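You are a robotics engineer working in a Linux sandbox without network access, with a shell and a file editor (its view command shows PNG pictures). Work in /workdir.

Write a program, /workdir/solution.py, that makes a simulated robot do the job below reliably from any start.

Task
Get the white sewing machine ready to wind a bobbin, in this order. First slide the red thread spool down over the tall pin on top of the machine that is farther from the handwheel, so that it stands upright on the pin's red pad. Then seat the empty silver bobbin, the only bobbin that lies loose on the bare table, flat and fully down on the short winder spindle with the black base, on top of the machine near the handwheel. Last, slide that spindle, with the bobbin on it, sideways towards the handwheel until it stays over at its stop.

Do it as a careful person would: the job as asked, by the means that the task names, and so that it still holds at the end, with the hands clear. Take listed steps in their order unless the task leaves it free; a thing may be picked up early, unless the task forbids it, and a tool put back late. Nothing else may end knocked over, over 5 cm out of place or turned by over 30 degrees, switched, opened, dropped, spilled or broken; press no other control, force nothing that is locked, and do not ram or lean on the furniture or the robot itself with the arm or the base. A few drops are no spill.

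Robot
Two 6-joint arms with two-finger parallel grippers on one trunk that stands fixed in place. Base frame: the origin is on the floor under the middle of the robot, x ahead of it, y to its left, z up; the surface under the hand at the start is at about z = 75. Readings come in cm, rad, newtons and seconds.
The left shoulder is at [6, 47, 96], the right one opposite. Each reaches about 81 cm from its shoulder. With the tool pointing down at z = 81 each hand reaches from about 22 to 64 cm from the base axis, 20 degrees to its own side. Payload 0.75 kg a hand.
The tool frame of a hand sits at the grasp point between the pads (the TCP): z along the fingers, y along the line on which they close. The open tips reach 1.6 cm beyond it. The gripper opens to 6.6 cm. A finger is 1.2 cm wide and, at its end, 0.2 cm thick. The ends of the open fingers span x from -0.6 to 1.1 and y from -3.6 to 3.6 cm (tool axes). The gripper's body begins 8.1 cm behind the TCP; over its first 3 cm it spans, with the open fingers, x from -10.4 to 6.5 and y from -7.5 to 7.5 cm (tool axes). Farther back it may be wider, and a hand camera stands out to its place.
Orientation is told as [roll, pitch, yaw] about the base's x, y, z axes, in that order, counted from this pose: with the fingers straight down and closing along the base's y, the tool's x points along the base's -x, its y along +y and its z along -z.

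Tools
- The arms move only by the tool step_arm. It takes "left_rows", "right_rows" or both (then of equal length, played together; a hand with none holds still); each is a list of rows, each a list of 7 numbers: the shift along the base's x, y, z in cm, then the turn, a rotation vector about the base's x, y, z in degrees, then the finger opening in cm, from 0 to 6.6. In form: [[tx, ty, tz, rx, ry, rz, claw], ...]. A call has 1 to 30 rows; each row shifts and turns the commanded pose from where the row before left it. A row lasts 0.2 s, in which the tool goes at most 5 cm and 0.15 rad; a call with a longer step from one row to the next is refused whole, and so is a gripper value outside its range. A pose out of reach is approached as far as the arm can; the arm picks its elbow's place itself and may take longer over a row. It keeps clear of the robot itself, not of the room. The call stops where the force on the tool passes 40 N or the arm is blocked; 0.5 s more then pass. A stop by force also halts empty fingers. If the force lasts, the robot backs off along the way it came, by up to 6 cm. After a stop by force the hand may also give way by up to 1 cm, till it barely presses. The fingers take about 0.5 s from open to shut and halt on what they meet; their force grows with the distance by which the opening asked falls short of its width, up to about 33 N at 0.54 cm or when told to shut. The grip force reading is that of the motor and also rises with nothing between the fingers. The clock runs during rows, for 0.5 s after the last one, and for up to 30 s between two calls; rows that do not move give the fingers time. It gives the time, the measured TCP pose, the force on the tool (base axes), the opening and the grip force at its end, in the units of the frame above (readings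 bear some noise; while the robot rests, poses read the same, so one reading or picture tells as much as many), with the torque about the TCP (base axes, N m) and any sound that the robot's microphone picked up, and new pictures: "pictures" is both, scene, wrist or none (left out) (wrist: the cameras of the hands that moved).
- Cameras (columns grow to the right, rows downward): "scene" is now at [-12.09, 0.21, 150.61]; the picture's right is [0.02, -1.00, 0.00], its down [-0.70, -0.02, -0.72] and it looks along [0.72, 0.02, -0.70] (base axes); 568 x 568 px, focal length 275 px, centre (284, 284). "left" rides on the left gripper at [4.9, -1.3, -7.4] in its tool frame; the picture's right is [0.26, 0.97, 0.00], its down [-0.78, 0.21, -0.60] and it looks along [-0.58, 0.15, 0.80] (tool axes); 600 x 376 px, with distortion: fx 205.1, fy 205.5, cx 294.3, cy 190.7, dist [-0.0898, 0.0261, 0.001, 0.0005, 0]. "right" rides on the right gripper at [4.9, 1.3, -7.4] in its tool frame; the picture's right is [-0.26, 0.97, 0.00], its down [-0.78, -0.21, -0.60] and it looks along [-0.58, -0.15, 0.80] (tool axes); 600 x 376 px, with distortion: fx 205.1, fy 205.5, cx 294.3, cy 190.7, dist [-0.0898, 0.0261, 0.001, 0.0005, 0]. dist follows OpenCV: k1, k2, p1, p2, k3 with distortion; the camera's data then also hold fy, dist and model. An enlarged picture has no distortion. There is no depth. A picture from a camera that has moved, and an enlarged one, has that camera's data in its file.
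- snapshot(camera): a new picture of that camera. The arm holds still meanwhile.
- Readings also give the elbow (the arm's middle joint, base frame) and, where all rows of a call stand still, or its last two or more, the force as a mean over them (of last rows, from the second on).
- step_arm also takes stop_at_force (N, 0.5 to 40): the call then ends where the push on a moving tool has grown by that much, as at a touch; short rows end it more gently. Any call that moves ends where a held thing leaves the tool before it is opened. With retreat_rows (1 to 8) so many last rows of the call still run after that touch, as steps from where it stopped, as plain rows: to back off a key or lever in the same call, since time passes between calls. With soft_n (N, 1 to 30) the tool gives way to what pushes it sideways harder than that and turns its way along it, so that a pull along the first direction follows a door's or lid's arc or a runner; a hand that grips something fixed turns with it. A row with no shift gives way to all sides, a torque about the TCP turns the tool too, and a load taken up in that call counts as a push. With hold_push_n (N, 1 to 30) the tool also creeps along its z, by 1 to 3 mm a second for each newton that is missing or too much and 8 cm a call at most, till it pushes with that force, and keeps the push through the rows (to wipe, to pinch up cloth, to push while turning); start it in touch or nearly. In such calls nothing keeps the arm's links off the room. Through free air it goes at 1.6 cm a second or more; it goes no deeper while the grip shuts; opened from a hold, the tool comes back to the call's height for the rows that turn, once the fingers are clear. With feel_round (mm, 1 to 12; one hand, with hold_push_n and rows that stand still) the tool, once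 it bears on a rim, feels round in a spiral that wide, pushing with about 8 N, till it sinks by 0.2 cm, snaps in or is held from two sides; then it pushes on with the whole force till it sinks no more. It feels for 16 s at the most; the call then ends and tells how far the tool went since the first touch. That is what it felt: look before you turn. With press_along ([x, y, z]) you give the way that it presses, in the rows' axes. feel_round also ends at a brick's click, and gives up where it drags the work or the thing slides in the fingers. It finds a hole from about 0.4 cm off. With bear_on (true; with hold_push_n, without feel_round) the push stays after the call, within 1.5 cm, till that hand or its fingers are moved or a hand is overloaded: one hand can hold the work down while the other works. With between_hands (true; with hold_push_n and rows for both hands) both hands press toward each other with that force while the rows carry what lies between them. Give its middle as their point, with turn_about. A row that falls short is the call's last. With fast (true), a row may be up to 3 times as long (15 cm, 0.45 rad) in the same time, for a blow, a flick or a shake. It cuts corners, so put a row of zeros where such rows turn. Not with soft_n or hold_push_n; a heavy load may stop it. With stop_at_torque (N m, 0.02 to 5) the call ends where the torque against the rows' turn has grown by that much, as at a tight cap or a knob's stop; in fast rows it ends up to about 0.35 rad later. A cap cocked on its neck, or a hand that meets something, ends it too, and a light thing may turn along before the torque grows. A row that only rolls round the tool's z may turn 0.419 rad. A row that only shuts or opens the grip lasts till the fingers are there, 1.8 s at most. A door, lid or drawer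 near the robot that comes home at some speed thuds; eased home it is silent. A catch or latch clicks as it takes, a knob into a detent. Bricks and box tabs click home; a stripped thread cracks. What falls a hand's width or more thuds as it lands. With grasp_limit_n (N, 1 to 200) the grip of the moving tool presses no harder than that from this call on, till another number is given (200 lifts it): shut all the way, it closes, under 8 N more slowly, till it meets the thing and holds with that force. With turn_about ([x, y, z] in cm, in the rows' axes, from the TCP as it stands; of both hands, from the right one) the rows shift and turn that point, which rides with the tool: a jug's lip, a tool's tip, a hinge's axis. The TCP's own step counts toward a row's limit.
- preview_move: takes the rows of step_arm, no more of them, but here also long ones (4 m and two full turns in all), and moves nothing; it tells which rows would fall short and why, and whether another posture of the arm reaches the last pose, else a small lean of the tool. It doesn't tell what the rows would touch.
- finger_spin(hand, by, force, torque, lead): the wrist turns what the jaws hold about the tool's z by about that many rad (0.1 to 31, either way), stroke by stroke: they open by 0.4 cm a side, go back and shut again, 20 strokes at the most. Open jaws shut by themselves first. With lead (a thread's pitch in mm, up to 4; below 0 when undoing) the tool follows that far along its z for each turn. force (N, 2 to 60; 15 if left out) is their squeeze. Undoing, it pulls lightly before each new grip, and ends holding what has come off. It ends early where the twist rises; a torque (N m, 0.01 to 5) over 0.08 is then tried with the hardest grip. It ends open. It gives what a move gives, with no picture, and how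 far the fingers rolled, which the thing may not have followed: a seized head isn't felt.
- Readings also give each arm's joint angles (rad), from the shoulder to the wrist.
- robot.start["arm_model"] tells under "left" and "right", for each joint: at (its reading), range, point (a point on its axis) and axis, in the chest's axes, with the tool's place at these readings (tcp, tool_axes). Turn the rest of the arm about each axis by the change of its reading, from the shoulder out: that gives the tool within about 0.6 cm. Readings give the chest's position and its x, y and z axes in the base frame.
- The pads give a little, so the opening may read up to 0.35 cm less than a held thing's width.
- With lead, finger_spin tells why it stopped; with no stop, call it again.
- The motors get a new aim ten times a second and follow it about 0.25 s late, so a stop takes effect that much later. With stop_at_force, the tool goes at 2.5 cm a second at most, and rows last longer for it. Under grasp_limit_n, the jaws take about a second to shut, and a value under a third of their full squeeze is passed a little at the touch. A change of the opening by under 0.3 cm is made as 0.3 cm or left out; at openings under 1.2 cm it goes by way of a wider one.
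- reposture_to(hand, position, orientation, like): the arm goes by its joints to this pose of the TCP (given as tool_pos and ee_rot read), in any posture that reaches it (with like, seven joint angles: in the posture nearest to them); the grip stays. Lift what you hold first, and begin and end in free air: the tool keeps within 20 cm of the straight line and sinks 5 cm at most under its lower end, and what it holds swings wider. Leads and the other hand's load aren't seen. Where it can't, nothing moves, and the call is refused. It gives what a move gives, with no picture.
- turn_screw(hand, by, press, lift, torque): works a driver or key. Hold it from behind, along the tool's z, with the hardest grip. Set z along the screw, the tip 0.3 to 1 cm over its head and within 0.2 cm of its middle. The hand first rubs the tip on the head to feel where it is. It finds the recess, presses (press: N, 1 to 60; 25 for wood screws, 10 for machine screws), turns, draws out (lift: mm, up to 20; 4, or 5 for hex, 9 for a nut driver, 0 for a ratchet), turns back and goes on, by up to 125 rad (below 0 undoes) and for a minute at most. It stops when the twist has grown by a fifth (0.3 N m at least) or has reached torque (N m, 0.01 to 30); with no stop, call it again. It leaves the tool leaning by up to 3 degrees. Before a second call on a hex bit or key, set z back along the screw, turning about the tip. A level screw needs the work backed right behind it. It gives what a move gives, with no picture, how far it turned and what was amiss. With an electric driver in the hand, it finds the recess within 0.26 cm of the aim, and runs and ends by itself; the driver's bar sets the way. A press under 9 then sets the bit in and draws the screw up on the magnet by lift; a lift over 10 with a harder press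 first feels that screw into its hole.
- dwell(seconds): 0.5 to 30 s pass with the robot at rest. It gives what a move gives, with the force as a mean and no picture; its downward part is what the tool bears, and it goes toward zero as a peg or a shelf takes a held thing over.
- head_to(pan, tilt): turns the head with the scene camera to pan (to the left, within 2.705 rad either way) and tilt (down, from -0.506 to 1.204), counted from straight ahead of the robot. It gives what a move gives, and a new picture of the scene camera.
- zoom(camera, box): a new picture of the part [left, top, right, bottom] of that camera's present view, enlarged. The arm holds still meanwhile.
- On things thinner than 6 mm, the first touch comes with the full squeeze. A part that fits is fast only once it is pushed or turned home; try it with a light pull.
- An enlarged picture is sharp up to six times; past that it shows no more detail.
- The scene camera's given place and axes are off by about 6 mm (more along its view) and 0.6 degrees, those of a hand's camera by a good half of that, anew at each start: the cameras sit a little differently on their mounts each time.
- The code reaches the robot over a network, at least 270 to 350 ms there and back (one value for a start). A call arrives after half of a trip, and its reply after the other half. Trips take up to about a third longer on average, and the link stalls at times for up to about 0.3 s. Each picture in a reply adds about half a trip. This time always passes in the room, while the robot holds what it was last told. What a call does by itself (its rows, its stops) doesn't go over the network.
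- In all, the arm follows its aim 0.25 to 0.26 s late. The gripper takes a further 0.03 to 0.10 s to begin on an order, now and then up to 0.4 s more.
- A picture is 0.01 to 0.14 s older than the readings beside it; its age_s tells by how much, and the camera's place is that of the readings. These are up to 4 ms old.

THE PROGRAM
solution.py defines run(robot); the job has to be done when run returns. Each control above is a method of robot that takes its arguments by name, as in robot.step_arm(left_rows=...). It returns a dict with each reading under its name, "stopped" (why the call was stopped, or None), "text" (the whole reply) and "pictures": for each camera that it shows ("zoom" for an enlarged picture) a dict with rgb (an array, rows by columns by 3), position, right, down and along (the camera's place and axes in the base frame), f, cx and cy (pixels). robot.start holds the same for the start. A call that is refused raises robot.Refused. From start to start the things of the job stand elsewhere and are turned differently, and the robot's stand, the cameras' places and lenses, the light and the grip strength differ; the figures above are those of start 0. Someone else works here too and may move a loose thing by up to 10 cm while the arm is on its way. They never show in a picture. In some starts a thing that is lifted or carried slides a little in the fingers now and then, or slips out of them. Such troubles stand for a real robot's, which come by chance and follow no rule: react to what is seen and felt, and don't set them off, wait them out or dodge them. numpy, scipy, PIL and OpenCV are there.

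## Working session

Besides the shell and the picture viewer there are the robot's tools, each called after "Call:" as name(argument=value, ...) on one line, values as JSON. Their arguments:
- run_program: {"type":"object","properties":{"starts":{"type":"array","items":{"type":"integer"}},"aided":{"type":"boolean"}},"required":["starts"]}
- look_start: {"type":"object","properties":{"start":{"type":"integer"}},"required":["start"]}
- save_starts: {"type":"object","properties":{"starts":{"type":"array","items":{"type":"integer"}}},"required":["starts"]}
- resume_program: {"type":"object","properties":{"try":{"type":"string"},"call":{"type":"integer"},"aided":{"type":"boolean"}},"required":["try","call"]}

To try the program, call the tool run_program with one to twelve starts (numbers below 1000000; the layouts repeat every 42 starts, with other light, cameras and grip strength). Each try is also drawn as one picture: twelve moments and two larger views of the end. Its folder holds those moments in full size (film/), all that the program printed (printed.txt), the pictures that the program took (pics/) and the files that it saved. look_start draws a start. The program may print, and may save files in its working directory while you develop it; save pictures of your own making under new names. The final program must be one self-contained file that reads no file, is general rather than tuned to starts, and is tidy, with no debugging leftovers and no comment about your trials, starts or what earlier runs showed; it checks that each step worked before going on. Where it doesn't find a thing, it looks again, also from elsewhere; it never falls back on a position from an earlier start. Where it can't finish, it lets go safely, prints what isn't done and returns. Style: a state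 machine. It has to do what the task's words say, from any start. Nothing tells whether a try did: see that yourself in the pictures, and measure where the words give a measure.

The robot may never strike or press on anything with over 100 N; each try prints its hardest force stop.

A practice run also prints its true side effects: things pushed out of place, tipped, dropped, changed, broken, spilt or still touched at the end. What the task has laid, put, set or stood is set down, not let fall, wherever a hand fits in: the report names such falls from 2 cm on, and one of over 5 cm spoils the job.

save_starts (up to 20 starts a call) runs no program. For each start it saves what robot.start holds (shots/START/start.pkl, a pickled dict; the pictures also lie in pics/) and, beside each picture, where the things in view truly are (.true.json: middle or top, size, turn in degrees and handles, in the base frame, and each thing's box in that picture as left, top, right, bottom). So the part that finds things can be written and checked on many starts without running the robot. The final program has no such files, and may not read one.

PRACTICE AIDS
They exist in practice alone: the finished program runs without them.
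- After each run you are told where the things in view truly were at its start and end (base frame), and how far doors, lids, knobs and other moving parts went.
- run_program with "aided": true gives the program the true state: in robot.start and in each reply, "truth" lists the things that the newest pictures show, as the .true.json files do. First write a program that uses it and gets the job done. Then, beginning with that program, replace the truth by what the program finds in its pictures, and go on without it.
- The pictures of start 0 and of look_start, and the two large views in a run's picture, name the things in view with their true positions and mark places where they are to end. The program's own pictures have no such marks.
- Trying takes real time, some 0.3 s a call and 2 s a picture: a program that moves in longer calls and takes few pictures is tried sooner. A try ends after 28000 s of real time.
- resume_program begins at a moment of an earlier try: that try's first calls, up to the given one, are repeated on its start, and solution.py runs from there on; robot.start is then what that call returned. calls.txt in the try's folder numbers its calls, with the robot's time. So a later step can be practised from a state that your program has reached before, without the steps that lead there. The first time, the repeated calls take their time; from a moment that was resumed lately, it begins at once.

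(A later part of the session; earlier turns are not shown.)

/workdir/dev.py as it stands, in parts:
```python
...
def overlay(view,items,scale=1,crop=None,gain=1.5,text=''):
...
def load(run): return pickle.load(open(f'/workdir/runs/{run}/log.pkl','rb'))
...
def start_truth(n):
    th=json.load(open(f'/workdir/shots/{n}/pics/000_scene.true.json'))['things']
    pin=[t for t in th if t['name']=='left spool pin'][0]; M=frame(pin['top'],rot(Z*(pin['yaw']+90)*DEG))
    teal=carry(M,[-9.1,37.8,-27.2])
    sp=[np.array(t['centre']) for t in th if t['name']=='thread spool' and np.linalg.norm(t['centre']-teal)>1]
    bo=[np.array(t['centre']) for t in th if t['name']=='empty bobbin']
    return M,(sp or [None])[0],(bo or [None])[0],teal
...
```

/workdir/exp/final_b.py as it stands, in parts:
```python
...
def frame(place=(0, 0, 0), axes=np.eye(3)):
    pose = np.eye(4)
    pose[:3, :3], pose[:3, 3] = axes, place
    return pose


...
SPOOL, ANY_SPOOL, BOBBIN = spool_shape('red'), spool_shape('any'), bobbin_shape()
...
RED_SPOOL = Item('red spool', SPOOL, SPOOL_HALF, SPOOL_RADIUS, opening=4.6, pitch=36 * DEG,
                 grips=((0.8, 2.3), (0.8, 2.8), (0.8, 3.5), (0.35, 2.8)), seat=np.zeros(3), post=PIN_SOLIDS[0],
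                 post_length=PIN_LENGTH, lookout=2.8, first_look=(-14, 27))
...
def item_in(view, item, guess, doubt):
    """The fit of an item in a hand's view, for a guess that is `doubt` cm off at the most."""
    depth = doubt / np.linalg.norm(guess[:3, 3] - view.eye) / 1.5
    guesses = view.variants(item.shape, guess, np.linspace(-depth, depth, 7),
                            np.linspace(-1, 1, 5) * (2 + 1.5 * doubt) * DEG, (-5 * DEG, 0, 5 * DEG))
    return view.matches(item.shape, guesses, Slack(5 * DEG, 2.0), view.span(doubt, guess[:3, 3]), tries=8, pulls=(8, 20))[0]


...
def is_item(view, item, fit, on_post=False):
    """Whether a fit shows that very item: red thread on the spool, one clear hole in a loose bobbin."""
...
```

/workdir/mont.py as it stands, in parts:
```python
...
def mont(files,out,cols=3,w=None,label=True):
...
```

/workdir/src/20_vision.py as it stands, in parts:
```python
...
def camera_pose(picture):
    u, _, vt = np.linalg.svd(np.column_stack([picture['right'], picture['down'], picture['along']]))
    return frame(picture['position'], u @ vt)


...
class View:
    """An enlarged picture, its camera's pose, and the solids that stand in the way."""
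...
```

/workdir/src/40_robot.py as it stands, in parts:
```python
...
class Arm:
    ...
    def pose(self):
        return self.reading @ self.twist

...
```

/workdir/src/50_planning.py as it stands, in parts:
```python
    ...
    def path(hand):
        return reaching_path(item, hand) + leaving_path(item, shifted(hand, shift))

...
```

```bash
cd /workdir && cat dev.py; cat build.sh; cat src/99_debug.py; cat ed.py; cat mont.py; cat t21.py
```

```text
"""dev helpers: load production parts, draw overlays"""
import glob,pickle,sys
from mont import mont
for _f in sorted(glob.glob('/workdir/src/[0-8]*.py')): exec(compile(open(_f).read(),_f,'exec'),globals())
np.set_printoptions(precision=3,suppress=True,linewidth=160)
def overlay(view,items,scale=1,crop=None,gain=1.5,text=''):
    im=np.clip(view.rgb[:,:,::-1]*gain,0,255).astype(np.uint8)
    o=np.zeros(2)
    if crop is not None:
        c=np.array(crop).astype(int); im=im[max(c[1],0):c[3],max(c[0],0):c[2]]; o=np.maximum(c[:2],0)
    im=cv2.resize(im,None,fx=scale,fy=scale,interpolation=cv2.INTER_CUBIC)
    for shape,pose,col in items:
        line,px,n=view.trace(shape,pose)
        for p in px: cv2.circle(im,tuple((((p-o+.5)*scale-.5)*16).astype(int).tolist()),16,col,-1,cv2.LINE_AA,4)
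    if text: cv2.putText(im,text,(4,14),0,0.45,(0,255,255),1)
    return im
def load(run): return pickle.load(open(f'/workdir/runs/{run}/log.pkl','rb'))
import json
class Fake:
    class Refused(Exception): pass
    def __init__(s,start): s.start=start
def start_truth(n):
    th=json.load(open(f'/workdir/shots/{n}/pics/000_scene.true.json'))['things']
    pin=[t for t in th if t['name']=='left spool pin'][0]; M=frame(pin['top'],rot(Z*(pin['yaw']+90)*DEG))
    teal=carry(M,[-9.1,37.8,-27.2])
    sp=[np.array(t['centre']) for t in th if t['name']=='thread spool' and np.linalg.norm(t['centre']-teal)>1]
    bo=[np.array(t['centre']) for t in th if t['name']=='empty bobbin']
    return M,(sp or [None])[0],(bo or [None])[0],teal
def sheet(run,sel=None,cols=4,w=450,out='/workdir/view/a.png',least=0.0,every=False):
    V=load(run)['views']; ims=[]
    for i,v in enumerate(V):
        if sel is not None and i not in sel: continue
        im=np.clip(v['picture']['rgb'][:,:,::-1]*1.5,0,255).astype(np.uint8).copy()
        F=[f for f in v['fits'] if f['quality']>=least]
        if F and not every: F=[max(F,key=lambda f:f['quality'])]
        for f in F:
            for p in f['pixels']: cv2.circle(im,tuple((p*16).astype(int).tolist()),20,(0,255,0),-1,cv2.LINE_AA,4)
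        cv2.putText(im,f"{i} c{v['call']} "+' '.join(f"{f['quality']:.2f}" for f in F[:5]),(4,20),0,0.7,(0,255,255),2)
        ims.append(im)
    mont(ims,out,cols,w)
def scatter(panels,out='/workdir/view/a.png',cols=3,w=460,h=360):
    """panels: list of (title, [(x,y),...])"""
    C=[(200,0,0),(0,150,0),(0,0,220),(0,140,220),(160,0,160),(120,120,0),(0,0,0)]; ims=[]
    for title,ser in panels:
        im=np.full((h,w,3),255,np.uint8); xs=np.concatenate([s[0] for s in ser]); ys=np.concatenate([s[1] for s in ser])
        x0,x1,y0,y1=xs.min(),xs.max()+1e-9,ys.min(),ys.max()+1e-9
        P=lambda x,y:(int(30+(x-x0)/(x1-x0)*(w-50)),int(h-25-(y-y0)/(y1-y0)*(h-55)))
        cv2.line(im,P(x0,0),P(x1,0),(200,200,200)); cv2.line(im,P(0,y0),P(0,y1),(200,200,200))
        for k,(x,y) in enumerate(ser):
            for a,b in zip(x,y): cv2.circle(im,P(a,b),2,C[k%7],-1)
        cv2.putText(im,f'{title} x {x0:.2f}..{x1:.2f} y {y0:.2f}..{y1:.2f}',(5,16),0,0.5,(0,0,0),1); ims.append(im)
    mont(ims,out,cols,w)
#!/bin/bash
# ./build.sh [exp file]  -> dev build;  ./build.sh final -> final build
cd /workdir
if [ "$1" = final ]; then cat src/[1-8]*.py > solution.py
elif [ -n "$1" ]; then cat src/[1-8]*.py $1 src/99_debug.py > solution.py
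else cat src/[1-8]*.py src/99_debug.py > solution.py; fi
python3 -m py_compile solution.py && wc solution.py


# ---- dev only
import pickle, traceback
np.set_printoptions(precision=2, suppress=True, linewidth=200)
_LOG, _FITS = [], []
class _Spy:
    def __init__(s, robot): s.robot, s.start, s.Refused, s.calls, s.last = robot, robot.start, robot.Refused, 0, robot.start
    def __getattr__(s, name):
        def call(**kw):
            try: r = getattr(s.robot, name)(**kw); s.calls += 1
            except s.Refused as e:
                print('   ! refused', name, e); _LOG.append(('refused ' + name, kw, {})); raise
            if 'left_tool_pos' in r: s.last = r
            known = ('left_', 'right_', 'chest', 'head pan', 'time_s', 'text', 'pictures', 'stopped', 'truth', 'left joints allow', 'right joints allow', 'stops so far')
            extra = {k: v for k, v in r.items() if not k.startswith(known)}
            if extra and name not in ('preview_move', 'zoom', 'snapshot'): print('   !', s.calls, name, str(extra)[:200])
            _LOG.append((name, kw, {k: v for k, v in r.items() if k != 'pictures'}))
            return r
        return call
_init = View.__init__
def _view_init(s, picture, pose, blockers=()):
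    _init(s, picture, pose, blockers); s.n = len(_FITS)
    _FITS.append(dict(call=len(_LOG), picture=picture, pose=pose, blockers=[(b.normals, b.offsets) for b in blockers], fits=[]))
View.__init__ = _view_init
_refine = View.refine
def _view_refine(s, shape, pose, prior, *a, **k):
    fit = _refine(s, shape, pose, prior, *a, **k)
    _FITS[s.n]['fits'].append(dict(guess=pose, pose=fit.pose, quality=fit.quality, support=fit.support, pixels=s.trace(shape, fit.pose)[1].astype(np.float32), prior=(prior.pivot, prior.stiffness)))
    return fit
View.refine = _view_refine
def _truth(job, names=None):
    r = job.head.robot.snapshot(camera='scene'); th = r.get('truth') or job.head.robot.start.get('truth') or []
    pin = [t for t in job.head.robot.start.get('truth', []) if t['name'] == 'left spool pin']
    if not pin: return None
    M = frame(pin[0]['top'], rot(Z * (pin[0]['yaw'] + 90) * DEG))
    for t in th:
        if t['name'] == {'red spool': 'thread spool', 'bobbin': 'empty bobbin'}[job.item.name]:
            return (carry(inverse(M), t['centre']) - job.item.seat - job.item.half * Z).round(1), t['tilt']
_EVENTS = []
def _wrap(name):
    f = getattr(Job, name)
    def g(s, *a, **k):
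        _EVENTS.append((len(_LOG), len(_FITS), name, s.item and s.item.name))
        return f(s, *a, **k)
    g.__name__ = name
    setattr(Job, name, g)
for _n in 'survey inspect find approach grasp carry thread lower release slide set_down recover'.split():
    if hasattr(Job, _n): _wrap(_n)
_FEET = []
_foot = Job.foot
def foot(s):
    f = _foot(s); a = s.arm
    u = level(heading(s.hand[:3, 2])); A = np.array([u, np.cross(Z, u), Z]); ax = (a.pose @ s.hold)[:3, 2]
    _FEET.append((len(_LOG), _EVENTS[-1][2], s.item.name, A @ f, (A @ ax)[:2] * np.sign(ax[2]) / DEG, A @ (a.reading - a.aim)[:3, 3], A @ a.force, a.slack() * 1e3, s.hold))
    return f
Job.foot = foot
_run = run
def run(robot):
    try: _run(_Spy(robot))
    except SystemExit: pass
    except BaseException: print(traceback.format_exc()[-700:])
    finally: print(' '.join(f'{e[2][:4]}{e[0]}' for e in _EVENTS)[-420:]); pickle.dump(dict(log=_LOG, views=_FITS, events=_EVENTS, feet=_FEET), open('log.pkl', 'wb'))
def sub(path, old, new, n=1):
    s=open(path).read()
    assert s.count(old)>=1, (path, old[:60])
    assert n==0 or s.count(old)==n, (path, old[:60], s.count(old))
    open(path,'w').write(s.replace(old,new))
def between(path, a, b, new):
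    s=open(path).read(); i=s.index(a); j=s.index(b,i)
    open(path,'w').write(s[:i]+new+s[j:])
G='src/10_geometry.py'; R='src/40_robot.py'; P='src/50_planning.py'; J='src/60_job.py'; V='src/20_vision.py'; S='src/30_shapes.py'; F='src/55_search.py'
import cv2,numpy as np,sys
def mont(files,out,cols=3,w=None,label=True):
    ims=[cv2.imread(f) if isinstance(f,str) else f for f in files]
    if w: ims=[cv2.resize(i,(w,int(i.shape[0]*w/i.shape[1])),interpolation=cv2.INTER_AREA if w<i.shape[1] else cv2.INTER_CUBIC) for i in ims]
    if label:
        for f,i in zip(files,ims):
            if isinstance(f,str): cv2.putText(i,'/'.join(f.split('/')[-3::2])[:-4],(4,14),0,0.45,(0,255,255),1)
    W=max(i.shape[1] for i in ims)
    rows=[]
    for k in range(0,len(ims),cols):
        r=ims[k:k+cols]; H=max(i.shape[0] for i in r)
        row=np.zeros((H,W*cols,3),np.uint8)
        for j,i in enumerate(r): row[:i.shape[0],j*W:j*W+i.shape[1]]=i
        rows.append(row)
    cv2.imwrite(out,np.vstack(rows))
if __name__=='__main__':
    mont(sys.argv[4:],sys.argv[1],int(sys.argv[2]),int(sys.argv[3]) or None)
import sys
from dev import *
# views RUN:call ... with best fit
cols=int(sys.argv[1]); ims=[]
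for a in sys.argv[2:]:
    run,call=a.split(':'); V=load(run)['views']
    for i,v in enumerate(V):
        if v['call']!=int(call): continue
        im=np.clip(255*(v['picture']['rgb'][:,:,::-1]/255.)**0.6,0,255).astype(np.uint8).copy()
        if v['fits']:
            f=max(v['fits'],key=lambda f:f['quality'])
            for p in f['pixels'][::2]: cv2.circle(im,tuple((p*16).astype(int).tolist()),16,(0,255,0),-1,cv2.LINE_AA,4)
            print(a,round(f['quality'],2),{str(k):round(float(x),2) for k,x in f['support'].items()})
        cv2.putText(im,a,(4,20),0,0.7,(0,255,255),2)
        ims.append(im)
mont(ims,'/workdir/view/a.png',cols,1400//cols)
```

```bash
cd /workdir && cat runs/035_start439/pics/012_zoom.json; echo; cat > t32.py <<'EOF'
from dev import *
M,sp,bo,teal=start_truth(19)
print(M,sp,teal)
ims=[]
for n in ('012','020','032','062'):
    d=json.load(open(f'runs/035_start439/pics/{n}_zoom.json'))
    pic={k:(np.array(v) if isinstance(v,list) else v) for k,v in d.items()}
    pic['rgb']=cv2.imread(f'runs/035_start439/pics/{n}_zoom.png')[:,:,::-1]
    view=View(pic,camera_pose(pic))
    g=frame(sp)
    f1=item_in(view,RED_SPOOL,g,4.5); f2=item_in(view,RED_SPOOL,f1.pose,0.8)
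    print(n,view.eye,'q',round(f1.quality,2),round(f2.quality,2),f2.pose[:3,3]-sp,is_item(view,RED_SPOOL,f2),{str(k):round(float(x),2) for k,x in f2.support.items()})
    ims.append(overlay(view,[(SPOOL,g,(255,0,0)),(SPOOL,f2.pose,(0,255,0))],text=n))
mont(ims,'view/a.png',2,700)
EOF
python3 - < t32.py
```

```text
{"position": [27.54, 25.6, 88.1], "right": [-0.727, 0.6525, -0.2138], "down": [-0.2081, 0.0873, 0.9742], "along": [0.6543, 0.7528, 0.0723], "f": 502.3, "cx": 251.4, "cy": 505.6, "age_s": 0.027}
[[  1.    0.    0.   50.1]
 [  0.    1.    0.    3.2]
 [  0.    0.    1.  104.6]
 [  0.    0.    0.    1. ]] [36.6 37.3 77.4] [41.  41.  77.4]
012 [27.54 25.6  88.1 ] q 0.79 0.79 [-1.163  2.418 -0.657] True {'neck': 0.75, 'face': 0.75, 'hole': 0.91, 'thread': 0.9, 'rim': 0.71}
020 [27.43 25.64 88.02] q 0.79 0.8 [-1.163  2.449 -0.651] True {'neck': 0.79, 'face': 0.77, 'hole': 0.93, 'thread': 0.88, 'rim': 0.71}
032 [43.93 46.36 82.65] q 0.57 0.59 [ 1.114 -0.398  1.246] False {'neck': 0.31, 'face': 0.57, 'hole': 0.83, 'thread': 0.6, 'rim': 0.65}
062 [21.57 28.93 89.  ] q 0.74 0.74 [-0.773  3.165 -0.643] True {'neck': 0.87, 'face': 0.66, 'hole': 0.96, 'thread': 0.83, 'rim': 0.68}
```

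View /workdir/view/a.png

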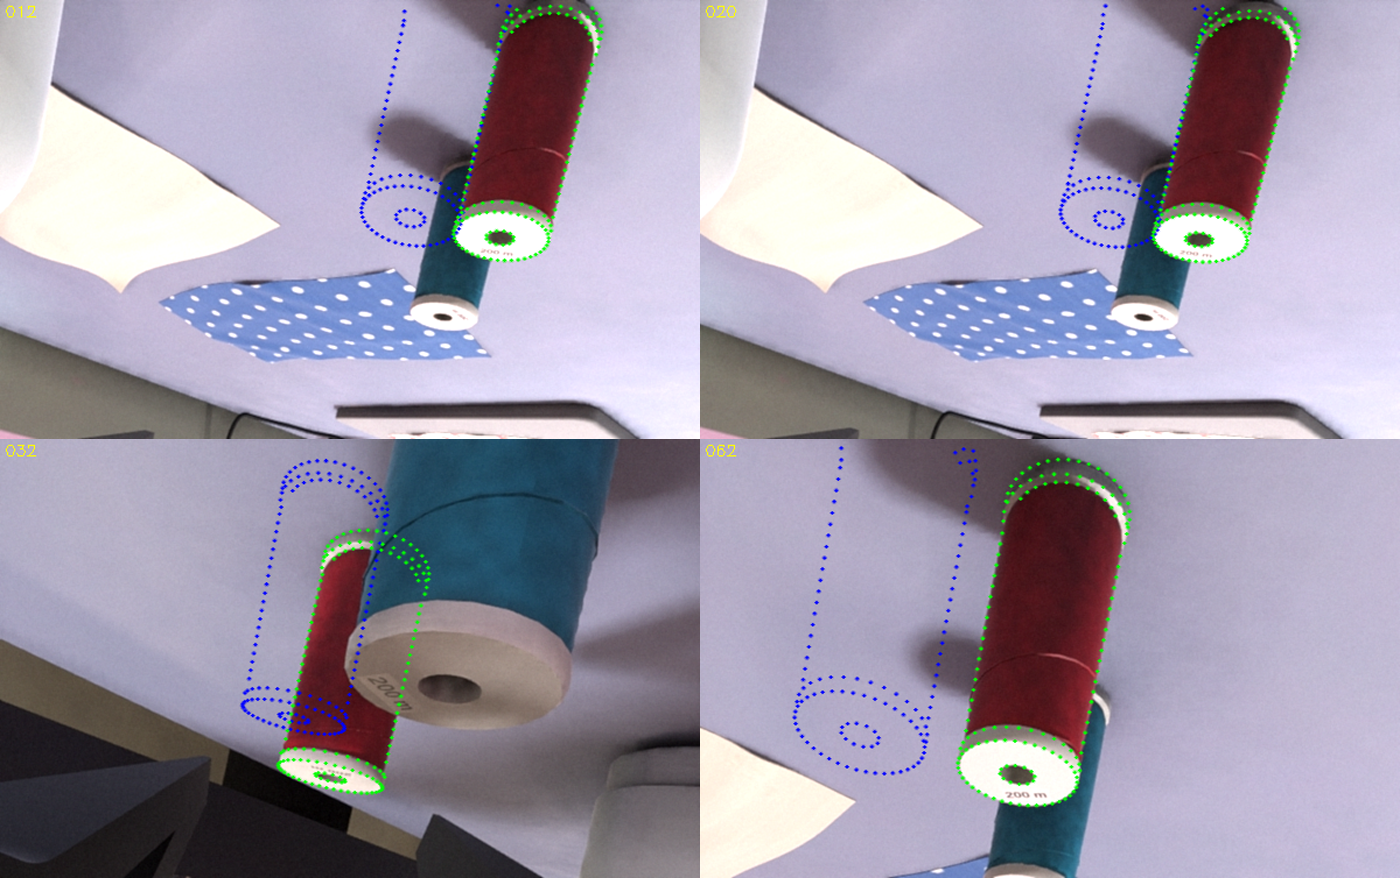

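```bash
cd /workdir && ./build.sh final && cmp solution.py exp/final_b.py && ./build.sh
```

```text
 1528  9242 74680 solution.py
 1591  9633 77994 solution.py
```

Call:
run_program(starts=[439,61], aided=true)

```text
start 439: the program ran to its end; ended at 307 s after 155 calls; force stops 0; side effects: none; picture: runs/036_start439/film.png
truly, at the start (base frame, cm): thread spool middle [36.6, 37.3, 77.4], turned 143.0 degrees; left spool pin top [50.1, 3.2, 104.6], turned -90.0 degrees; empty bobbin middle [33.4, -20.3, 75.6], turned -148.0 degrees; winder bobbin seat top [48.3, -5.4, 104.9], turned -90.0 degrees; tension dial middle [45.3, 21.4, 99.0], turned to 60.0 degrees (shut 0.0, open 160.0); thread spool middle [41.0, 41.0, 77.4], turned -90.0 degrees; tailors chalk middle [33.3, -50.0, 75.3], turned -90.0 degrees; handwheel middle [48.3, -12.1, 99.0], turned to -0.0 degrees (shut 0.0, open 360.0); stubby screwdriver middle [33.0, 65.0, 76.6], turned -90.0 degrees; carrying handle middle [44.6, 7.5, 105.0], turned to -0.0 degrees (shut 0.0, open 90.0); lint brush middle [25.0, 65.1, 75.3], turned -90.0 degrees
truly, at the end (base frame, cm): thread spool middle [50.0, 3.2, 107.0], turned 163.0 degrees; left spool pin top [50.1, 3.2, 104.6], turned -90.0 degrees; empty bobbin middle [48.3, -6.2, 105.5], turned 143.0 degrees; winder bobbin seat top [48.3, -6.2, 104.9], turned -90.0 degrees; bobbin winder middle [48.3, -6.2, 104.6], slid to 0.8 (shut 0.0, open 0.8); tension dial middle [45.3, 21.4, 99.0], turned to 60.0 degrees (shut 0.0, open 160.0)
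truly, parts that move: tension dial turns from 0 (shut) to 160 (open) degrees: 60 at the start, 60 to 60 on the way, 60 at the end; handwheel turns from 0 (shut) to 360 (open) degrees: -0 at the start, -0.6 to -0 on the way, -0.6 at the end; carrying handle turns from 0 (shut) to 90 (open) degrees: -0 at the start, -0 to -0 on the way, -0 at the end; bobbin winder slides from 0 (shut) to 8 (open) mm: 0 at the start, 0 to 8 on the way, 8 at the end; pattern dial turns from 0 (shut) to 280 (open) degrees: 0 at the start, 0 to 0 on the way, 0 at the end; reverse lever slides from 0 (shut) to 11 (open) mm: -0 at the start, -0 to -0 on the way, -0 at the end; length dial turns from 0 (shut) to 220 (open) degrees: 110 at the start, 110 to 110 on the way, 110 at the end; foot release button slides from 0 (shut) to 2 (open) mm: -0 at the start, -0 to -0 on the way, -0 at the end
grasp: the red spool isn't where it was
grasp: the red spool isn't where it was
   ! 149 step_arm {'heard': 'click'}
The machine is ready to wind a bobbin.
surv0 insp5 find6 appr8 gras9 reco10 insp10 find12 appr14 gras15 reco16 insp16 find18 appr20 gras21 carr35 thre40 lowe57 rele67 insp71 find73 appr75 gras76 carr90 thre95 lowe120 rele125 insp129 appr131 gras132 slid144 rele149 insp153

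start 61: the program ran to its end; ended at 314 s after 167 calls; force stops 0; side effects: none; picture: runs/036_start61/film.png
truly, at the start (base frame, cm): thread spool middle [36.6, 37.3, 77.4], turned 143.0 degrees; left spool pin top [50.1, 3.2, 104.6], turned -90.0 degrees; empty bobbin middle [33.4, -20.3, 75.6], turned -148.0 degrees; winder bobbin seat top [48.3, -5.4, 104.9], turned -90.0 degrees; thread spool middle [41.0, 41.0, 77.4], turned -90.0 degrees; tailors chalk middle [33.3, -50.0, 75.3], turned -90.0 degrees; handwheel middle [48.3, -12.1, 99.0], turned to -0.0 degrees (shut 0.0, open 360.0); stubby screwdriver middle [33.0, 65.0, 76.6], turned -90.0 degrees; carrying handle middle [44.6, 7.5, 105.0], turned to -0.0 degrees (shut 0.0, open 90.0); lint brush middle [25.0, 65.1, 75.3], turned -90.0 degrees
truly, at the end (base frame, cm): thread spool middle [50.0, 3.3, 107.0], turned 70.0 degrees; left spool pin top [50.1, 3.2, 104.6], turned -90.0 degrees; empty bobbin middle [48.3, -6.2, 105.5], turned 97.0 degrees; winder bobbin seat top [48.3, -6.2, 104.9], turned -90.0 degrees; bobbin winder middle [48.3, -6.2, 104.6], slid to 0.8 (shut 0.0, open 0.8)
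truly, parts that move: handwheel turns from 0 (shut) to 360 (open) degrees: -0 at the start, -0.7 to -0 on the way, -0.7 at the end; carrying handle turns from 0 (shut) to 90 (open) degrees: -0 at the start, -0 to -0 on the way, -0 at the end; bobbin winder slides from 0 (shut) to 8 (open) mm: 0 at the start, 0 to 8 on the way, 8 at the end; needle bar slides from -17 (shut) to 17 (open) mm: 6.3 at the start, 6.3 to 6.3 on the way, 6.3 at the end; presser bar slides from -2 (shut) to 11 (open) mm: 6.4 at the start, 6.4 to 6.4 on the way, 6.4 at the end; feed dogs slides from -4 (shut) to 4 (open) mm: -0 at the start, -0 to -0 on the way, -0 at the end; pattern dial turns from 0 (shut) to 280 (open) degrees: 0 at the start, 0 to 0 on the way, 0 at the end; reverse lever slides from 0 (shut) to 11 (open) mm: -0 at the start, -0 to -0 on the way, -0 at the end
   ! 161 step_arm {'heard': 'click'}
The machine is ready to wind a bobbin.
surv0 insp5 find6 appr8 gras9 carr22 thre27 lowe44 rele54 insp58 find60 appr62 gras64 carr82 thre87 lowe128 rele133 insp137 appr139 gras140 slid157 rele161 insp165
```

```bash
cd /workdir && cat > t33.py <<'EOF'
from dev import *
L=load('036_start439'); V=L['views']
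for i,v in enumerate(V):
    if v['call'] in (10,16,22) and v['fits']:
        print('view',i,'call',v['call'],'eye',v['pose'][:3,3],'f',v['picture']['f'])
        for f in v['fits']:
            print('   ',round(f['quality'],2),f['guess'][:3,3],f['pose'][:3,3],len(f['pixels']),{str(k):round(float(x),2) for k,x in f['support'].items()})
EOF
python3 - < t33.py; python3 t21.py 3 036_start439:10 036_start439:16 036_start439:22
```

```text
view 7 call 10 eye [27.316 25.55  88.211] f 503.4
    0.31 [39.12  39.859 78.082] [38.988 39.737 78.111] 158 {'hole': 0.04, 'neck': 0.02, 'rim': 0.27, 'thread': 0.4, 'face': 0.38}
    0.34 [39.12  39.859 78.082] [39.13  39.934 77.963] 158 {'hole': 0.0, 'neck': 0.01, 'rim': 0.24, 'thread': 0.46, 'face': 0.44}
    0.25 [39.605 40.538 77.561] [39.563 40.462 77.535] 159 {'hole': 0.11, 'neck': 0.0, 'rim': 0.2, 'thread': 0.21, 'face': 0.39}
    0.33 [39.605 40.538 77.561] [39.25  40.126 77.672] 159 {'hole': 0.26, 'neck': 0.0, 'rim': 0.45, 'thread': 0.34, 'face': 0.34}
    0.22 [39.55  40.499 77.458] [39.521 40.4   77.527] 158 {'hole': 0.0, 'neck': 0.0, 'rim': 0.27, 'thread': 0.15, 'face': 0.33}
    0.31 [39.55  40.499 77.458] [39.216 40.049 77.738] 158 {'hole': 0.3, 'neck': 0.01, 'rim': 0.34, 'thread': 0.41, 'face': 0.3}
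    0.35 [39.608 40.535 77.56 ] [39.177 39.997 77.919] 158 {'hole': 0.0, 'neck': 0.01, 'rim': 0.27, 'thread': 0.46, 'face': 0.45}
    0.34 [39.608 40.535 77.56 ] [39.181 40.001 77.752] 158 {'hole': 0.18, 'neck': 0.0, 'rim': 0.46, 'thread': 0.42, 'face': 0.31}
    0.34 [39.117 39.862 78.082] [39.059 39.835 78.057] 158 {'hole': 0.0, 'neck': 0.01, 'rim': 0.25, 'thread': 0.47, 'face': 0.45}
    0.35 [39.117 39.862 78.082] [39.099 39.889 78.002] 158 {'hole': 0.0, 'neck': 0.01, 'rim': 0.27, 'thread': 0.46, 'face': 0.44}
    0.33 [39.604 40.464 77.469] [39.394 40.294 77.61 ] 158 {'hole': 0.11, 'neck': 0.0, 'rim': 0.18, 'thread': 0.45, 'face': 0.43}
    0.29 [39.604 40.464 77.469] [39.217 40.048 77.754] 158 {'hole': 0.25, 'neck': 0.0, 'rim': 0.26, 'thread': 0.43, 'face': 0.27}
    0.27 [38.672 39.184 78.639] [38.319 38.786 78.895] 158 {'hole': 0.22, 'neck': 0.0, 'rim': 0.26, 'thread': 0.19, 'face': 0.4}
    0.28 [38.672 39.184 78.639] [38.385 38.986 78.764] 158 {'hole': 0.14, 'neck': 0.01, 'rim': 0.24, 'thread': 0.15, 'face': 0.48}
    0.17 [39.668 40.533 77.627] [39.546 40.399 77.687] 158 {'hole': 0.01, 'neck': 0.0, 'rim': 0.27, 'thread': 0.08, 'face': 0.24}
    0.31 [39.668 40.533 77.627] [38.963 39.723 77.998] 160 {'hole': 0.11, 'neck': 0.0, 'rim': 0.47, 'thread': 0.3, 'face': 0.32}
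    0.34 [38.879 39.613 78.128] [38.944 39.671 78.095] 159 {'hole': 0.1, 'neck': 0.0, 'rim': 0.36, 'thread': 0.42, 'face': 0.41}
    0.32 [38.879 39.613 78.128] [38.978 39.719 78.005] 158 {'hole': 0.0, 'neck': 0.0, 'rim': 0.31, 'thread': 0.44, 'face': 0.38}
    0.35 [39.184 40.066 77.678] [39.293 40.155 77.625] 159 {'hole': 0.23, 'neck': 0.01, 'rim': 0.44, 'thread': 0.42, 'face': 0.35}
    0.34 [39.184 40.066 77.678] [39.298 40.161 77.624] 158 {'hole': 0.24, 'neck': 0.0, 'rim': 0.43, 'thread': 0.42, 'face': 0.34}
    0.35 [38.88  39.612 78.128] [38.955 39.687 78.083] 159 {'hole': 0.08, 'neck': 0.02, 'rim': 0.35, 'thread': 0.42, 'face': 0.44}
    0.33 [38.88  39.612 78.128] [38.97  39.709 78.014] 158 {'hole': 0.01, 'neck': 0.0, 'rim': 0.34, 'thread': 0.44, 'face': 0.39}
    0.34 [38.996 39.81  77.822] [38.925 39.645 77.923] 158 {'hole': 0.19, 'neck': 0.19, 'rim': 0.43, 'thread': 0.4, 'face': 0.3}
    0.35 [38.996 39.81  77.822] [39.24  40.083 77.679] 158 {'hole': 0.19, 'neck': 0.0, 'rim': 0.46, 'thread': 0.42, 'face': 0.34}
    0.33 [38.813 39.587 78.018] [38.908 39.621 77.942] 158 {'hole': 0.16, 'neck': 0.18, 'rim': 0.43, 'thread': 0.4, 'face': 0.29}
    0.35 [38.813 39.587 78.018] [39.214 40.048 77.707] 158 {'hole': 0.18, 'neck': 0.0, 'rim': 0.47, 'thread': 0.42, 'face': 0.34}
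    0.34 [39.091 39.955 77.775] [39.295 40.156 77.628] 159 {'hole': 0.22, 'neck': 0.01, 'rim': 0.43, 'thread': 0.42, 'face': 0.34}
    0.34 [39.091 39.955 77.775] [39.289 40.154 77.629] 159 {'hole': 0.27, 'neck': 0.0, 'rim': 0.44, 'thread': 0.4, 'face': 0.32}
    0.34 [39.307 40.33  77.472] [39.441 40.36  77.45 ] 160 {'hole': 0.2, 'neck': 0.0, 'rim': 0.45, 'thread': 0.39, 'face': 0.34}
    0.34 [39.307 40.33  77.472] [39.307 40.173 77.615] 158 {'hole': 0.23, 'neck': 0.0, 'rim': 0.43, 'thread': 0.42, 'face': 0.34}
    0.34 [39.368 40.288 77.483] [39.286 40.146 77.624] 158 {'hole': 0.2, 'neck': 0.0, 'rim': 0.43, 'thread': 0.43, 'face': 0.32}
    0.35 [39.368 40.288 77.483] [39.255 40.103 77.666] 158 {'hole': 0.18, 'neck': 0.0, 'rim': 0.44, 'thread': 0.43, 'face': 0.34}
view 11 call 16 eye [27.199 25.578 88.033] f 499.1
    0.26 [39.624 40.527 77.63 ] [39.357 40.229 77.769] 158 {'hole': 0.15, 'neck': 0.01, 'rim': 0.22, 'thread': 0.27, 'face': 0.33}
    0.33 [39.624 40.527 77.63 ] [39.226 40.028 77.855] 158 {'hole': 0.05, 'neck': 0.01, 'rim': 0.29, 'thread': 0.43, 'face': 0.4}
    0.32 [39.612 40.499 77.576] [39.274 40.096 77.86 ] 158 {'hole': 0.01, 'neck': 0.02, 'rim': 0.29, 'thread': 0.47, 'face': 0.37}
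    0.32 [39.612 40.499 77.576] [39.205 40.001 77.86 ] 158 {'hole': 0.01, 'neck': 0.0, 'rim': 0.29, 'thread': 0.45, 'face': 0.39}
    0.28 [39.11  39.829 78.078] [38.666 39.263 78.49 ] 158 {'hole': 0.03, 'neck': 0.01, 'rim': 0.24, 'thread': 0.28, 'face': 0.4}
    0.3 [39.11  39.829 78.078] [38.566 39.126 78.521] 158 {'hole': 0.18, 'neck': 0.02, 'rim': 0.28, 'thread': 0.44, 'face': 0.3}
    0.23 [39.603 40.508 77.566] [39.623 40.523 77.562] 158 {'hole': 0.05, 'neck': 0.01, 'rim': 0.21, 'thread': 0.22, 'face': 0.33}
    0.33 [39.603 40.508 77.566] [39.25  40.063 77.829] 158 {'hole': 0.03, 'neck': 0.0, 'rim': 0.29, 'thread': 0.43, 'face': 0.42}
    0.33 [39.607 40.505 77.565] [39.29  40.115 77.797] 158 {'hole': 0.01, 'neck': 0.0, 'rim': 0.24, 'thread': 0.44, 'face': 0.44}
    0.32 [39.607 40.505 77.565] [39.242 40.052 77.81 ] 158 {'hole': 0.01, 'neck': 0.0, 'rim': 0.31, 'thread': 0.44, 'face': 0.38}
    0.31 [39.107 39.831 78.078] [38.882 39.561 78.27 ] 158 {'hole': 0.05, 'neck': 0.01, 'rim': 0.22, 'thread': 0.47, 'face': 0.38}
    0.33 [39.107 39.831 78.078] [39.168 39.951 77.892] 158 {'hole': 0.01, 'neck': 0.0, 'rim': 0.33, 'thread': 0.45, 'face': 0.38}
    0.32 [39.676 40.617 77.844] [39.781 40.774 77.813] 160 {'hole': 0.02, 'neck': 0.01, 'rim': 0.41, 'thread': 0.41, 'face': 0.33}
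    0.31 [39.676 40.617 77.844] [39.029 39.764 78.232] 160 {'hole': 0.15, 'neck': 0.01, 'rim': 0.33, 'thread': 0.43, 'face': 0.32}
    0.24 [38.597 39.161 78.57 ] [38.632 39.212 78.513] 158 {'hole': 0.01, 'neck': 0.01, 'rim': 0.23, 'thread': 0.16, 'face': 0.4}
    0.3 [38.597 39.161 78.57 ] [38.316 38.81  78.799] 158 {'hole': 0.17, 'neck': 0.03, 'rim': 0.33, 'thread': 0.36, 'face': 0.33}
    0.35 [38.949 39.678 78.034] [38.968 39.682 78.031] 160 {'hole': 0.1, 'neck': 0.03, 'rim': 0.44, 'thread': 0.41, 'face': 0.37}
    0.32 [38.949 39.678 78.034] [39.154 39.934 77.854] 159 {'hole': 0.02, 'neck': 0.02, 'rim': 0.42, 'thread': 0.43, 'face': 0.31}
    0.35 [39.048 39.822 77.99 ] [39.174 39.959 77.903] 161 {'hole': 0.09, 'neck': 0.02, 'rim': 0.45, 'thread': 0.42, 'face': 0.36}
    0.31 [39.048 39.822 77.99 ] [39.292 40.139 77.762] 159 {'hole': 0.03, 'neck': 0.01, 'rim': 0.27, 'thread': 0.37, 'face': 0.42}
    0.35 [39.047 39.823 77.989] [39.124 39.902 77.929] 161 {'hole': 0.09, 'neck': 0.0, 'rim': 0.48, 'thread': 0.4, 'face': 0.36}
    0.34 [39.047 39.823 77.989] [39.17  39.953 77.835] 160 {'hole': 0.04, 'neck': 0.02, 'rim': 0.48, 'thread': 0.42, 'face': 0.32}
    0.34 [38.948 39.679 78.034] [38.953 39.666 78.042] 161 {'hole': 0.11, 'neck': 0.04, 'rim': 0.43, 'thread': 0.39, 'face': 0.36}
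    0.33 [38.948 39.679 78.034] [39.17  39.953 77.833] 160 {'hole': 0.04, 'neck': 0.01, 'rim': 0.45, 'thread': 0.42, 'face': 0.32}
    0.34 [38.951 39.677 78.034] [38.986 39.701 78.013] 159 {'hole': 0.05, 'neck': 0.04, 'rim': 0.36, 'thread': 0.42, 'face': 0.39}
    0.34 [38.951 39.677 78.034] [39.149 39.924 77.887] 159 {'hole': 0.01, 'neck': 0.02, 'rim': 0.38, 'thread': 0.44, 'face': 0.38}
    0.32 [39.14  39.934 77.894] [39.189 39.984 77.865] 160 {'hole': 0.02, 'neck': 0.02, 'rim': 0.41, 'thread': 0.43, 'face': 0.31}
    0.32 [39.14  39.934 77.894] [39.157 39.936 77.856] 159 {'hole': 0.02, 'neck': 0.02, 'rim': 0.43, 'thread': 0.44, 'face': 0.32}
    0.34 [39.049 39.821 77.99 ] [39.19 39.98 77.89] 159 {'hole': 0.08, 'neck': 0.02, 'rim': 0.41, 'thread': 0.42, 'face': 0.36}
    0.32 [39.049 39.821 77.99 ] [39.196 39.987 77.857] 158 {'hole': 0.02, 'neck': 0.0, 'rim': 0.32, 'thread': 0.44, 'face': 0.37}
    0.33 [39.449 40.389 77.448] [39.524 40.43  77.434] 159 {'hole': 0.26, 'neck': 0.01, 'rim': 0.37, 'thread': 0.42, 'face': 0.32}
    0.34 [39.449 40.389 77.448] [39.683 40.648 77.323] 159 {'hole': 0.28, 'neck': 0.01, 'rim': 0.26, 'thread': 0.42, 'face': 0.43}
view 15 call 22 eye [30.051 49.319 89.293] f 504.9
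    0.61 [39.5   36.572 77.985] [39.066 37.17  78.601] 156 {'hole': 0.66, 'neck': 0.11, 'rim': 0.75, 'thread': 0.54, 'face': 0.67}
    0.62 [39.5   36.572 77.985] [39.066 37.17  78.601] 156 {'hole': 0.66, 'neck': 0.11, 'rim': 0.75, 'thread': 0.54, 'face': 0.67}
    0.47 [39.524 36.482 78.108] [39.274 36.878 78.434] 156 {'hole': 0.57, 'neck': 0.04, 'rim': 0.47, 'thread': 0.1, 'face': 0.77}
    0.58 [39.524 36.482 78.108] [39.035 37.192 78.679] 156 {'hole': 0.12, 'neck': 0.05, 'rim': 0.38, 'thread': 0.56, 'face': 0.88}
    0.6 [39.573 36.6   78.015] [39.072 37.165 78.597] 157 {'hole': 0.66, 'neck': 0.06, 'rim': 0.75, 'thread': 0.52, 'face': 0.66}
    0.61 [39.573 36.6   78.015] [39.066 37.169 78.6  ] 157 {'hole': 0.66, 'neck': 0.09, 'rim': 0.76, 'thread': 0.53, 'face': 0.66}
    0.59 [39.542 36.539 78.057] [39.028 37.2   78.687] 156 {'hole': 0.08, 'neck': 0.06, 'rim': 0.42, 'thread': 0.57, 'face': 0.88}
    0.59 [39.542 36.539 78.057] [39.028 37.201 78.687] 156 {'hole': 0.08, 'neck': 0.06, 'rim': 0.42, 'thread': 0.57, 'face': 0.88}
    0.68 [39.06  37.203 78.584] [38.848 37.431 78.806] 156 {'hole': 0.13, 'neck': 0.06, 'rim': 0.57, 'thread': 0.93, 'face': 0.8}
    0.68 [39.06  37.203 78.584] [38.848 37.431 78.806] 156 {'hole': 0.13, 'neck': 0.06, 'rim': 0.57, 'thread': 0.93, 'face': 0.8}
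    0.73 [38.998 37.226 78.513] [38.858 37.424 78.751] 159 {'hole': 0.98, 'neck': 0.86, 'rim': 0.68, 'thread': 0.87, 'face': 0.6}
    0.62 [38.998 37.226 78.513] [39.063 37.174 78.604] 156 {'hole': 0.66, 'neck': 0.11, 'rim': 0.75, 'thread': 0.54, 'face': 0.66}
    0.34 [40.004 35.916 77.46 ] [39.641 36.44  77.967] 158 {'hole': 0.13, 'neck': 0.07, 'rim': 0.29, 'thread': 0.11, 'face': 0.61}
    0.57 [40.004 35.916 77.46 ] [39.049 37.173 78.661] 157 {'hole': 0.13, 'neck': 0.05, 'rim': 0.38, 'thread': 0.53, 'face': 0.88}
    0.32 [40.034 35.901 77.503] [39.688 36.291 77.858] 159 {'hole': 0.14, 'neck': 0.03, 'rim': 0.31, 'thread': 0.26, 'face': 0.45}
    0.47 [40.034 35.901 77.503] [39.283 36.865 78.424] 157 {'hole': 0.62, 'neck': 0.09, 'rim': 0.48, 'thread': 0.09, 'face': 0.77}
    0.73 [38.858 37.424 78.751] [38.857 37.425 78.752] 159 {'hole': 0.98, 'neck': 0.86, 'rim': 0.68, 'thread': 0.87, 'face': 0.6}
    0.62 [38.858 37.424 78.751] [39.062 37.175 78.605] 156 {'hole': 0.66, 'neck': 0.11, 'rim': 0.76, 'thread': 0.54, 'face': 0.66}
    0.73 [38.942 37.311 78.65 ] [38.857 37.425 78.752] 159 {'hole': 0.98, 'neck': 0.85, 'rim': 0.69, 'thread': 0.87, 'face': 0.6}
    0.62 [38.942 37.311 78.65 ] [39.062 37.175 78.605] 156 {'hole': 0.66, 'neck': 0.11, 'rim': 0.76, 'thread': 0.54, 'face': 0.66}
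    0.62 [39.137 37.069 78.488] [39.064 37.173 78.603] 156 {'hole': 0.66, 'neck': 0.11, 'rim': 0.75, 'thread': 0.54, 'face': 0.67}
    0.62 [39.137 37.069 78.488] [39.063 37.174 78.604] 156 {'hole': 0.66, 'neck': 0.11, 'rim': 0.76, 'thread': 0.54, 'face': 0.66}
    0.62 [39.053 37.183 78.588] [39.063 37.174 78.604] 156 {'hole': 0.66, 'neck': 0.11, 'rim': 0.75, 'thread': 0.54, 'face': 0.66}
    0.62 [39.053 37.183 78.588] [39.062 37.175 78.605] 156 {'hole': 0.66, 'neck': 0.11, 'rim': 0.76, 'thread': 0.54, 'face': 0.66}
    0.73 [38.774 37.538 78.851] [38.857 37.426 78.752] 159 {'hole': 0.98, 'neck': 0.86, 'rim': 0.68, 'thread': 0.87, 'face': 0.6}
    0.62 [38.774 37.538 78.851] [39.061 37.176 78.606] 156 {'hole': 0.66, 'neck': 0.11, 'rim': 0.76, 'thread': 0.55, 'face': 0.66}
    0.73 [38.942 37.31  78.65 ] [38.857 37.425 78.752] 158 {'hole': 0.98, 'neck': 0.89, 'rim': 0.69, 'thread': 0.88, 'face': 0.58}
    0.61 [38.942 37.31  78.65 ] [39.06  37.178 78.608] 158 {'hole': 0.64, 'neck': 0.09, 'rim': 0.72, 'thread': 0.56, 'face': 0.68}
    0.73 [38.858 37.424 78.751] [38.857 37.425 78.752] 158 {'hole': 0.98, 'neck': 0.89, 'rim': 0.69, 'thread': 0.88, 'face': 0.58}
    0.61 [38.858 37.424 78.751] [39.06  37.179 78.609] 158 {'hole': 0.64, 'neck': 0.09, 'rim': 0.72, 'thread': 0.56, 'face': 0.68}
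    0.61 [39.053 37.183 78.588] [39.064 37.173 78.603] 156 {'hole': 0.66, 'neck': 0.09, 'rim': 0.76, 'thread': 0.54, 'face': 0.66}
    0.61 [39.053 37.183 78.588] [39.063 37.173 78.604] 156 {'hole': 0.66, 'neck': 0.1, 'rim': 0.76, 'thread': 0.54, 'face': 0.66}
036_start439:10 0.35 {'hole': 0.08, 'neck': 0.02, 'rim': 0.35, 'thread': 0.42, 'face': 0.44}
036_start439:16 0.35 {'hole': 0.09, 'neck': 0.02, 'rim': 0.45, 'thread': 0.42, 'face': 0.36}
036_start439:22 0.73 {'hole': 0.98, 'neck': 0.86, 'rim': 0.68, 'thread': 0.87, 'face': 0.6}
```

View /workdir/view/a.png

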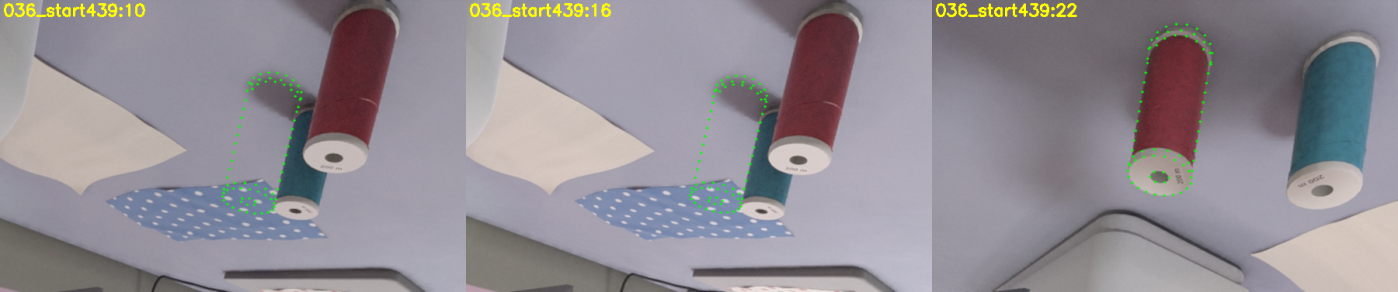

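```bash
cd /workdir && cat > t34.py <<'EOF'
# collect first sightings (grasp) with a trusted pose
from dev import *
import os
out=[]
for run in sorted(os.listdir('runs')):
    if run[:3] not in ('028','029','030','031','033','034','036') or not os.path.exists(f'runs/{run}/log.pkl'): continue
    L=load(run); V=L['views']
    for call,vi,name,itn in L['events']:
        if name!='grasp' or vi>=len(V): continue
        v=V[vi]
        if not v['fits']: continue
        f=max(v['fits'],key=lambda f:f['quality'])
        out.append(dict(run=run,call=v['call'],item=itn,picture=v['picture'],pose=v['pose'],blockers=v['blockers'],fit=f['pose'],q=f['quality']))
    del L,V
pickle.dump(out,open('exp/first.pkl','wb'))
print(len(out))
for o in out:
    if o['q']<0.62: print(o['run'],o['call'],o['item'],round(o['q'],2))
EOF
python3 - < t34.py; ls -la exp/first.pkl
```

```text
257
029_start1 80 bobbin 0.5
029_start1 86 bobbin 0.52
029_start1 92 bobbin 0.51
029_start1 98 bobbin 0.51
029_start1 104 bobbin 0.52
029_start1 110 bobbin 0.56
029_start1 117 bobbin 0.42
029_start1 123 bobbin 0.44
029_start1 129 bobbin 0.52
029_start1 135 bobbin 0.5
029_start1 141 bobbin 0.57
029_start1 151 bobbin 0.43
029_start1 161 bobbin 0.48
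029_start1 167 bobbin 0.52
029_start1 176 bobbin 0.35
029_start1 182 bobbin 0.4
029_start1 189 bobbin 0.39
029_start1 202 bobbin 0.49
029_start1 227 bobbin 0.4
029_start1 260 bobbin 0.61
029_start2 16 red spool 0.59
031_start17 139 bobbin 0.3
031_start17 270 bobbin 0.52
031_start17 344 bobbin 0.3
031_start17 356 bobbin 0.36
031_start17 551 bobbin 0.54
036_start439 10 red spool 0.35
036_start439 16 red spool 0.35
-rw-r--r-- 1 agent agent 174953752 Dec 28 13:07 exp/first.pkl
```

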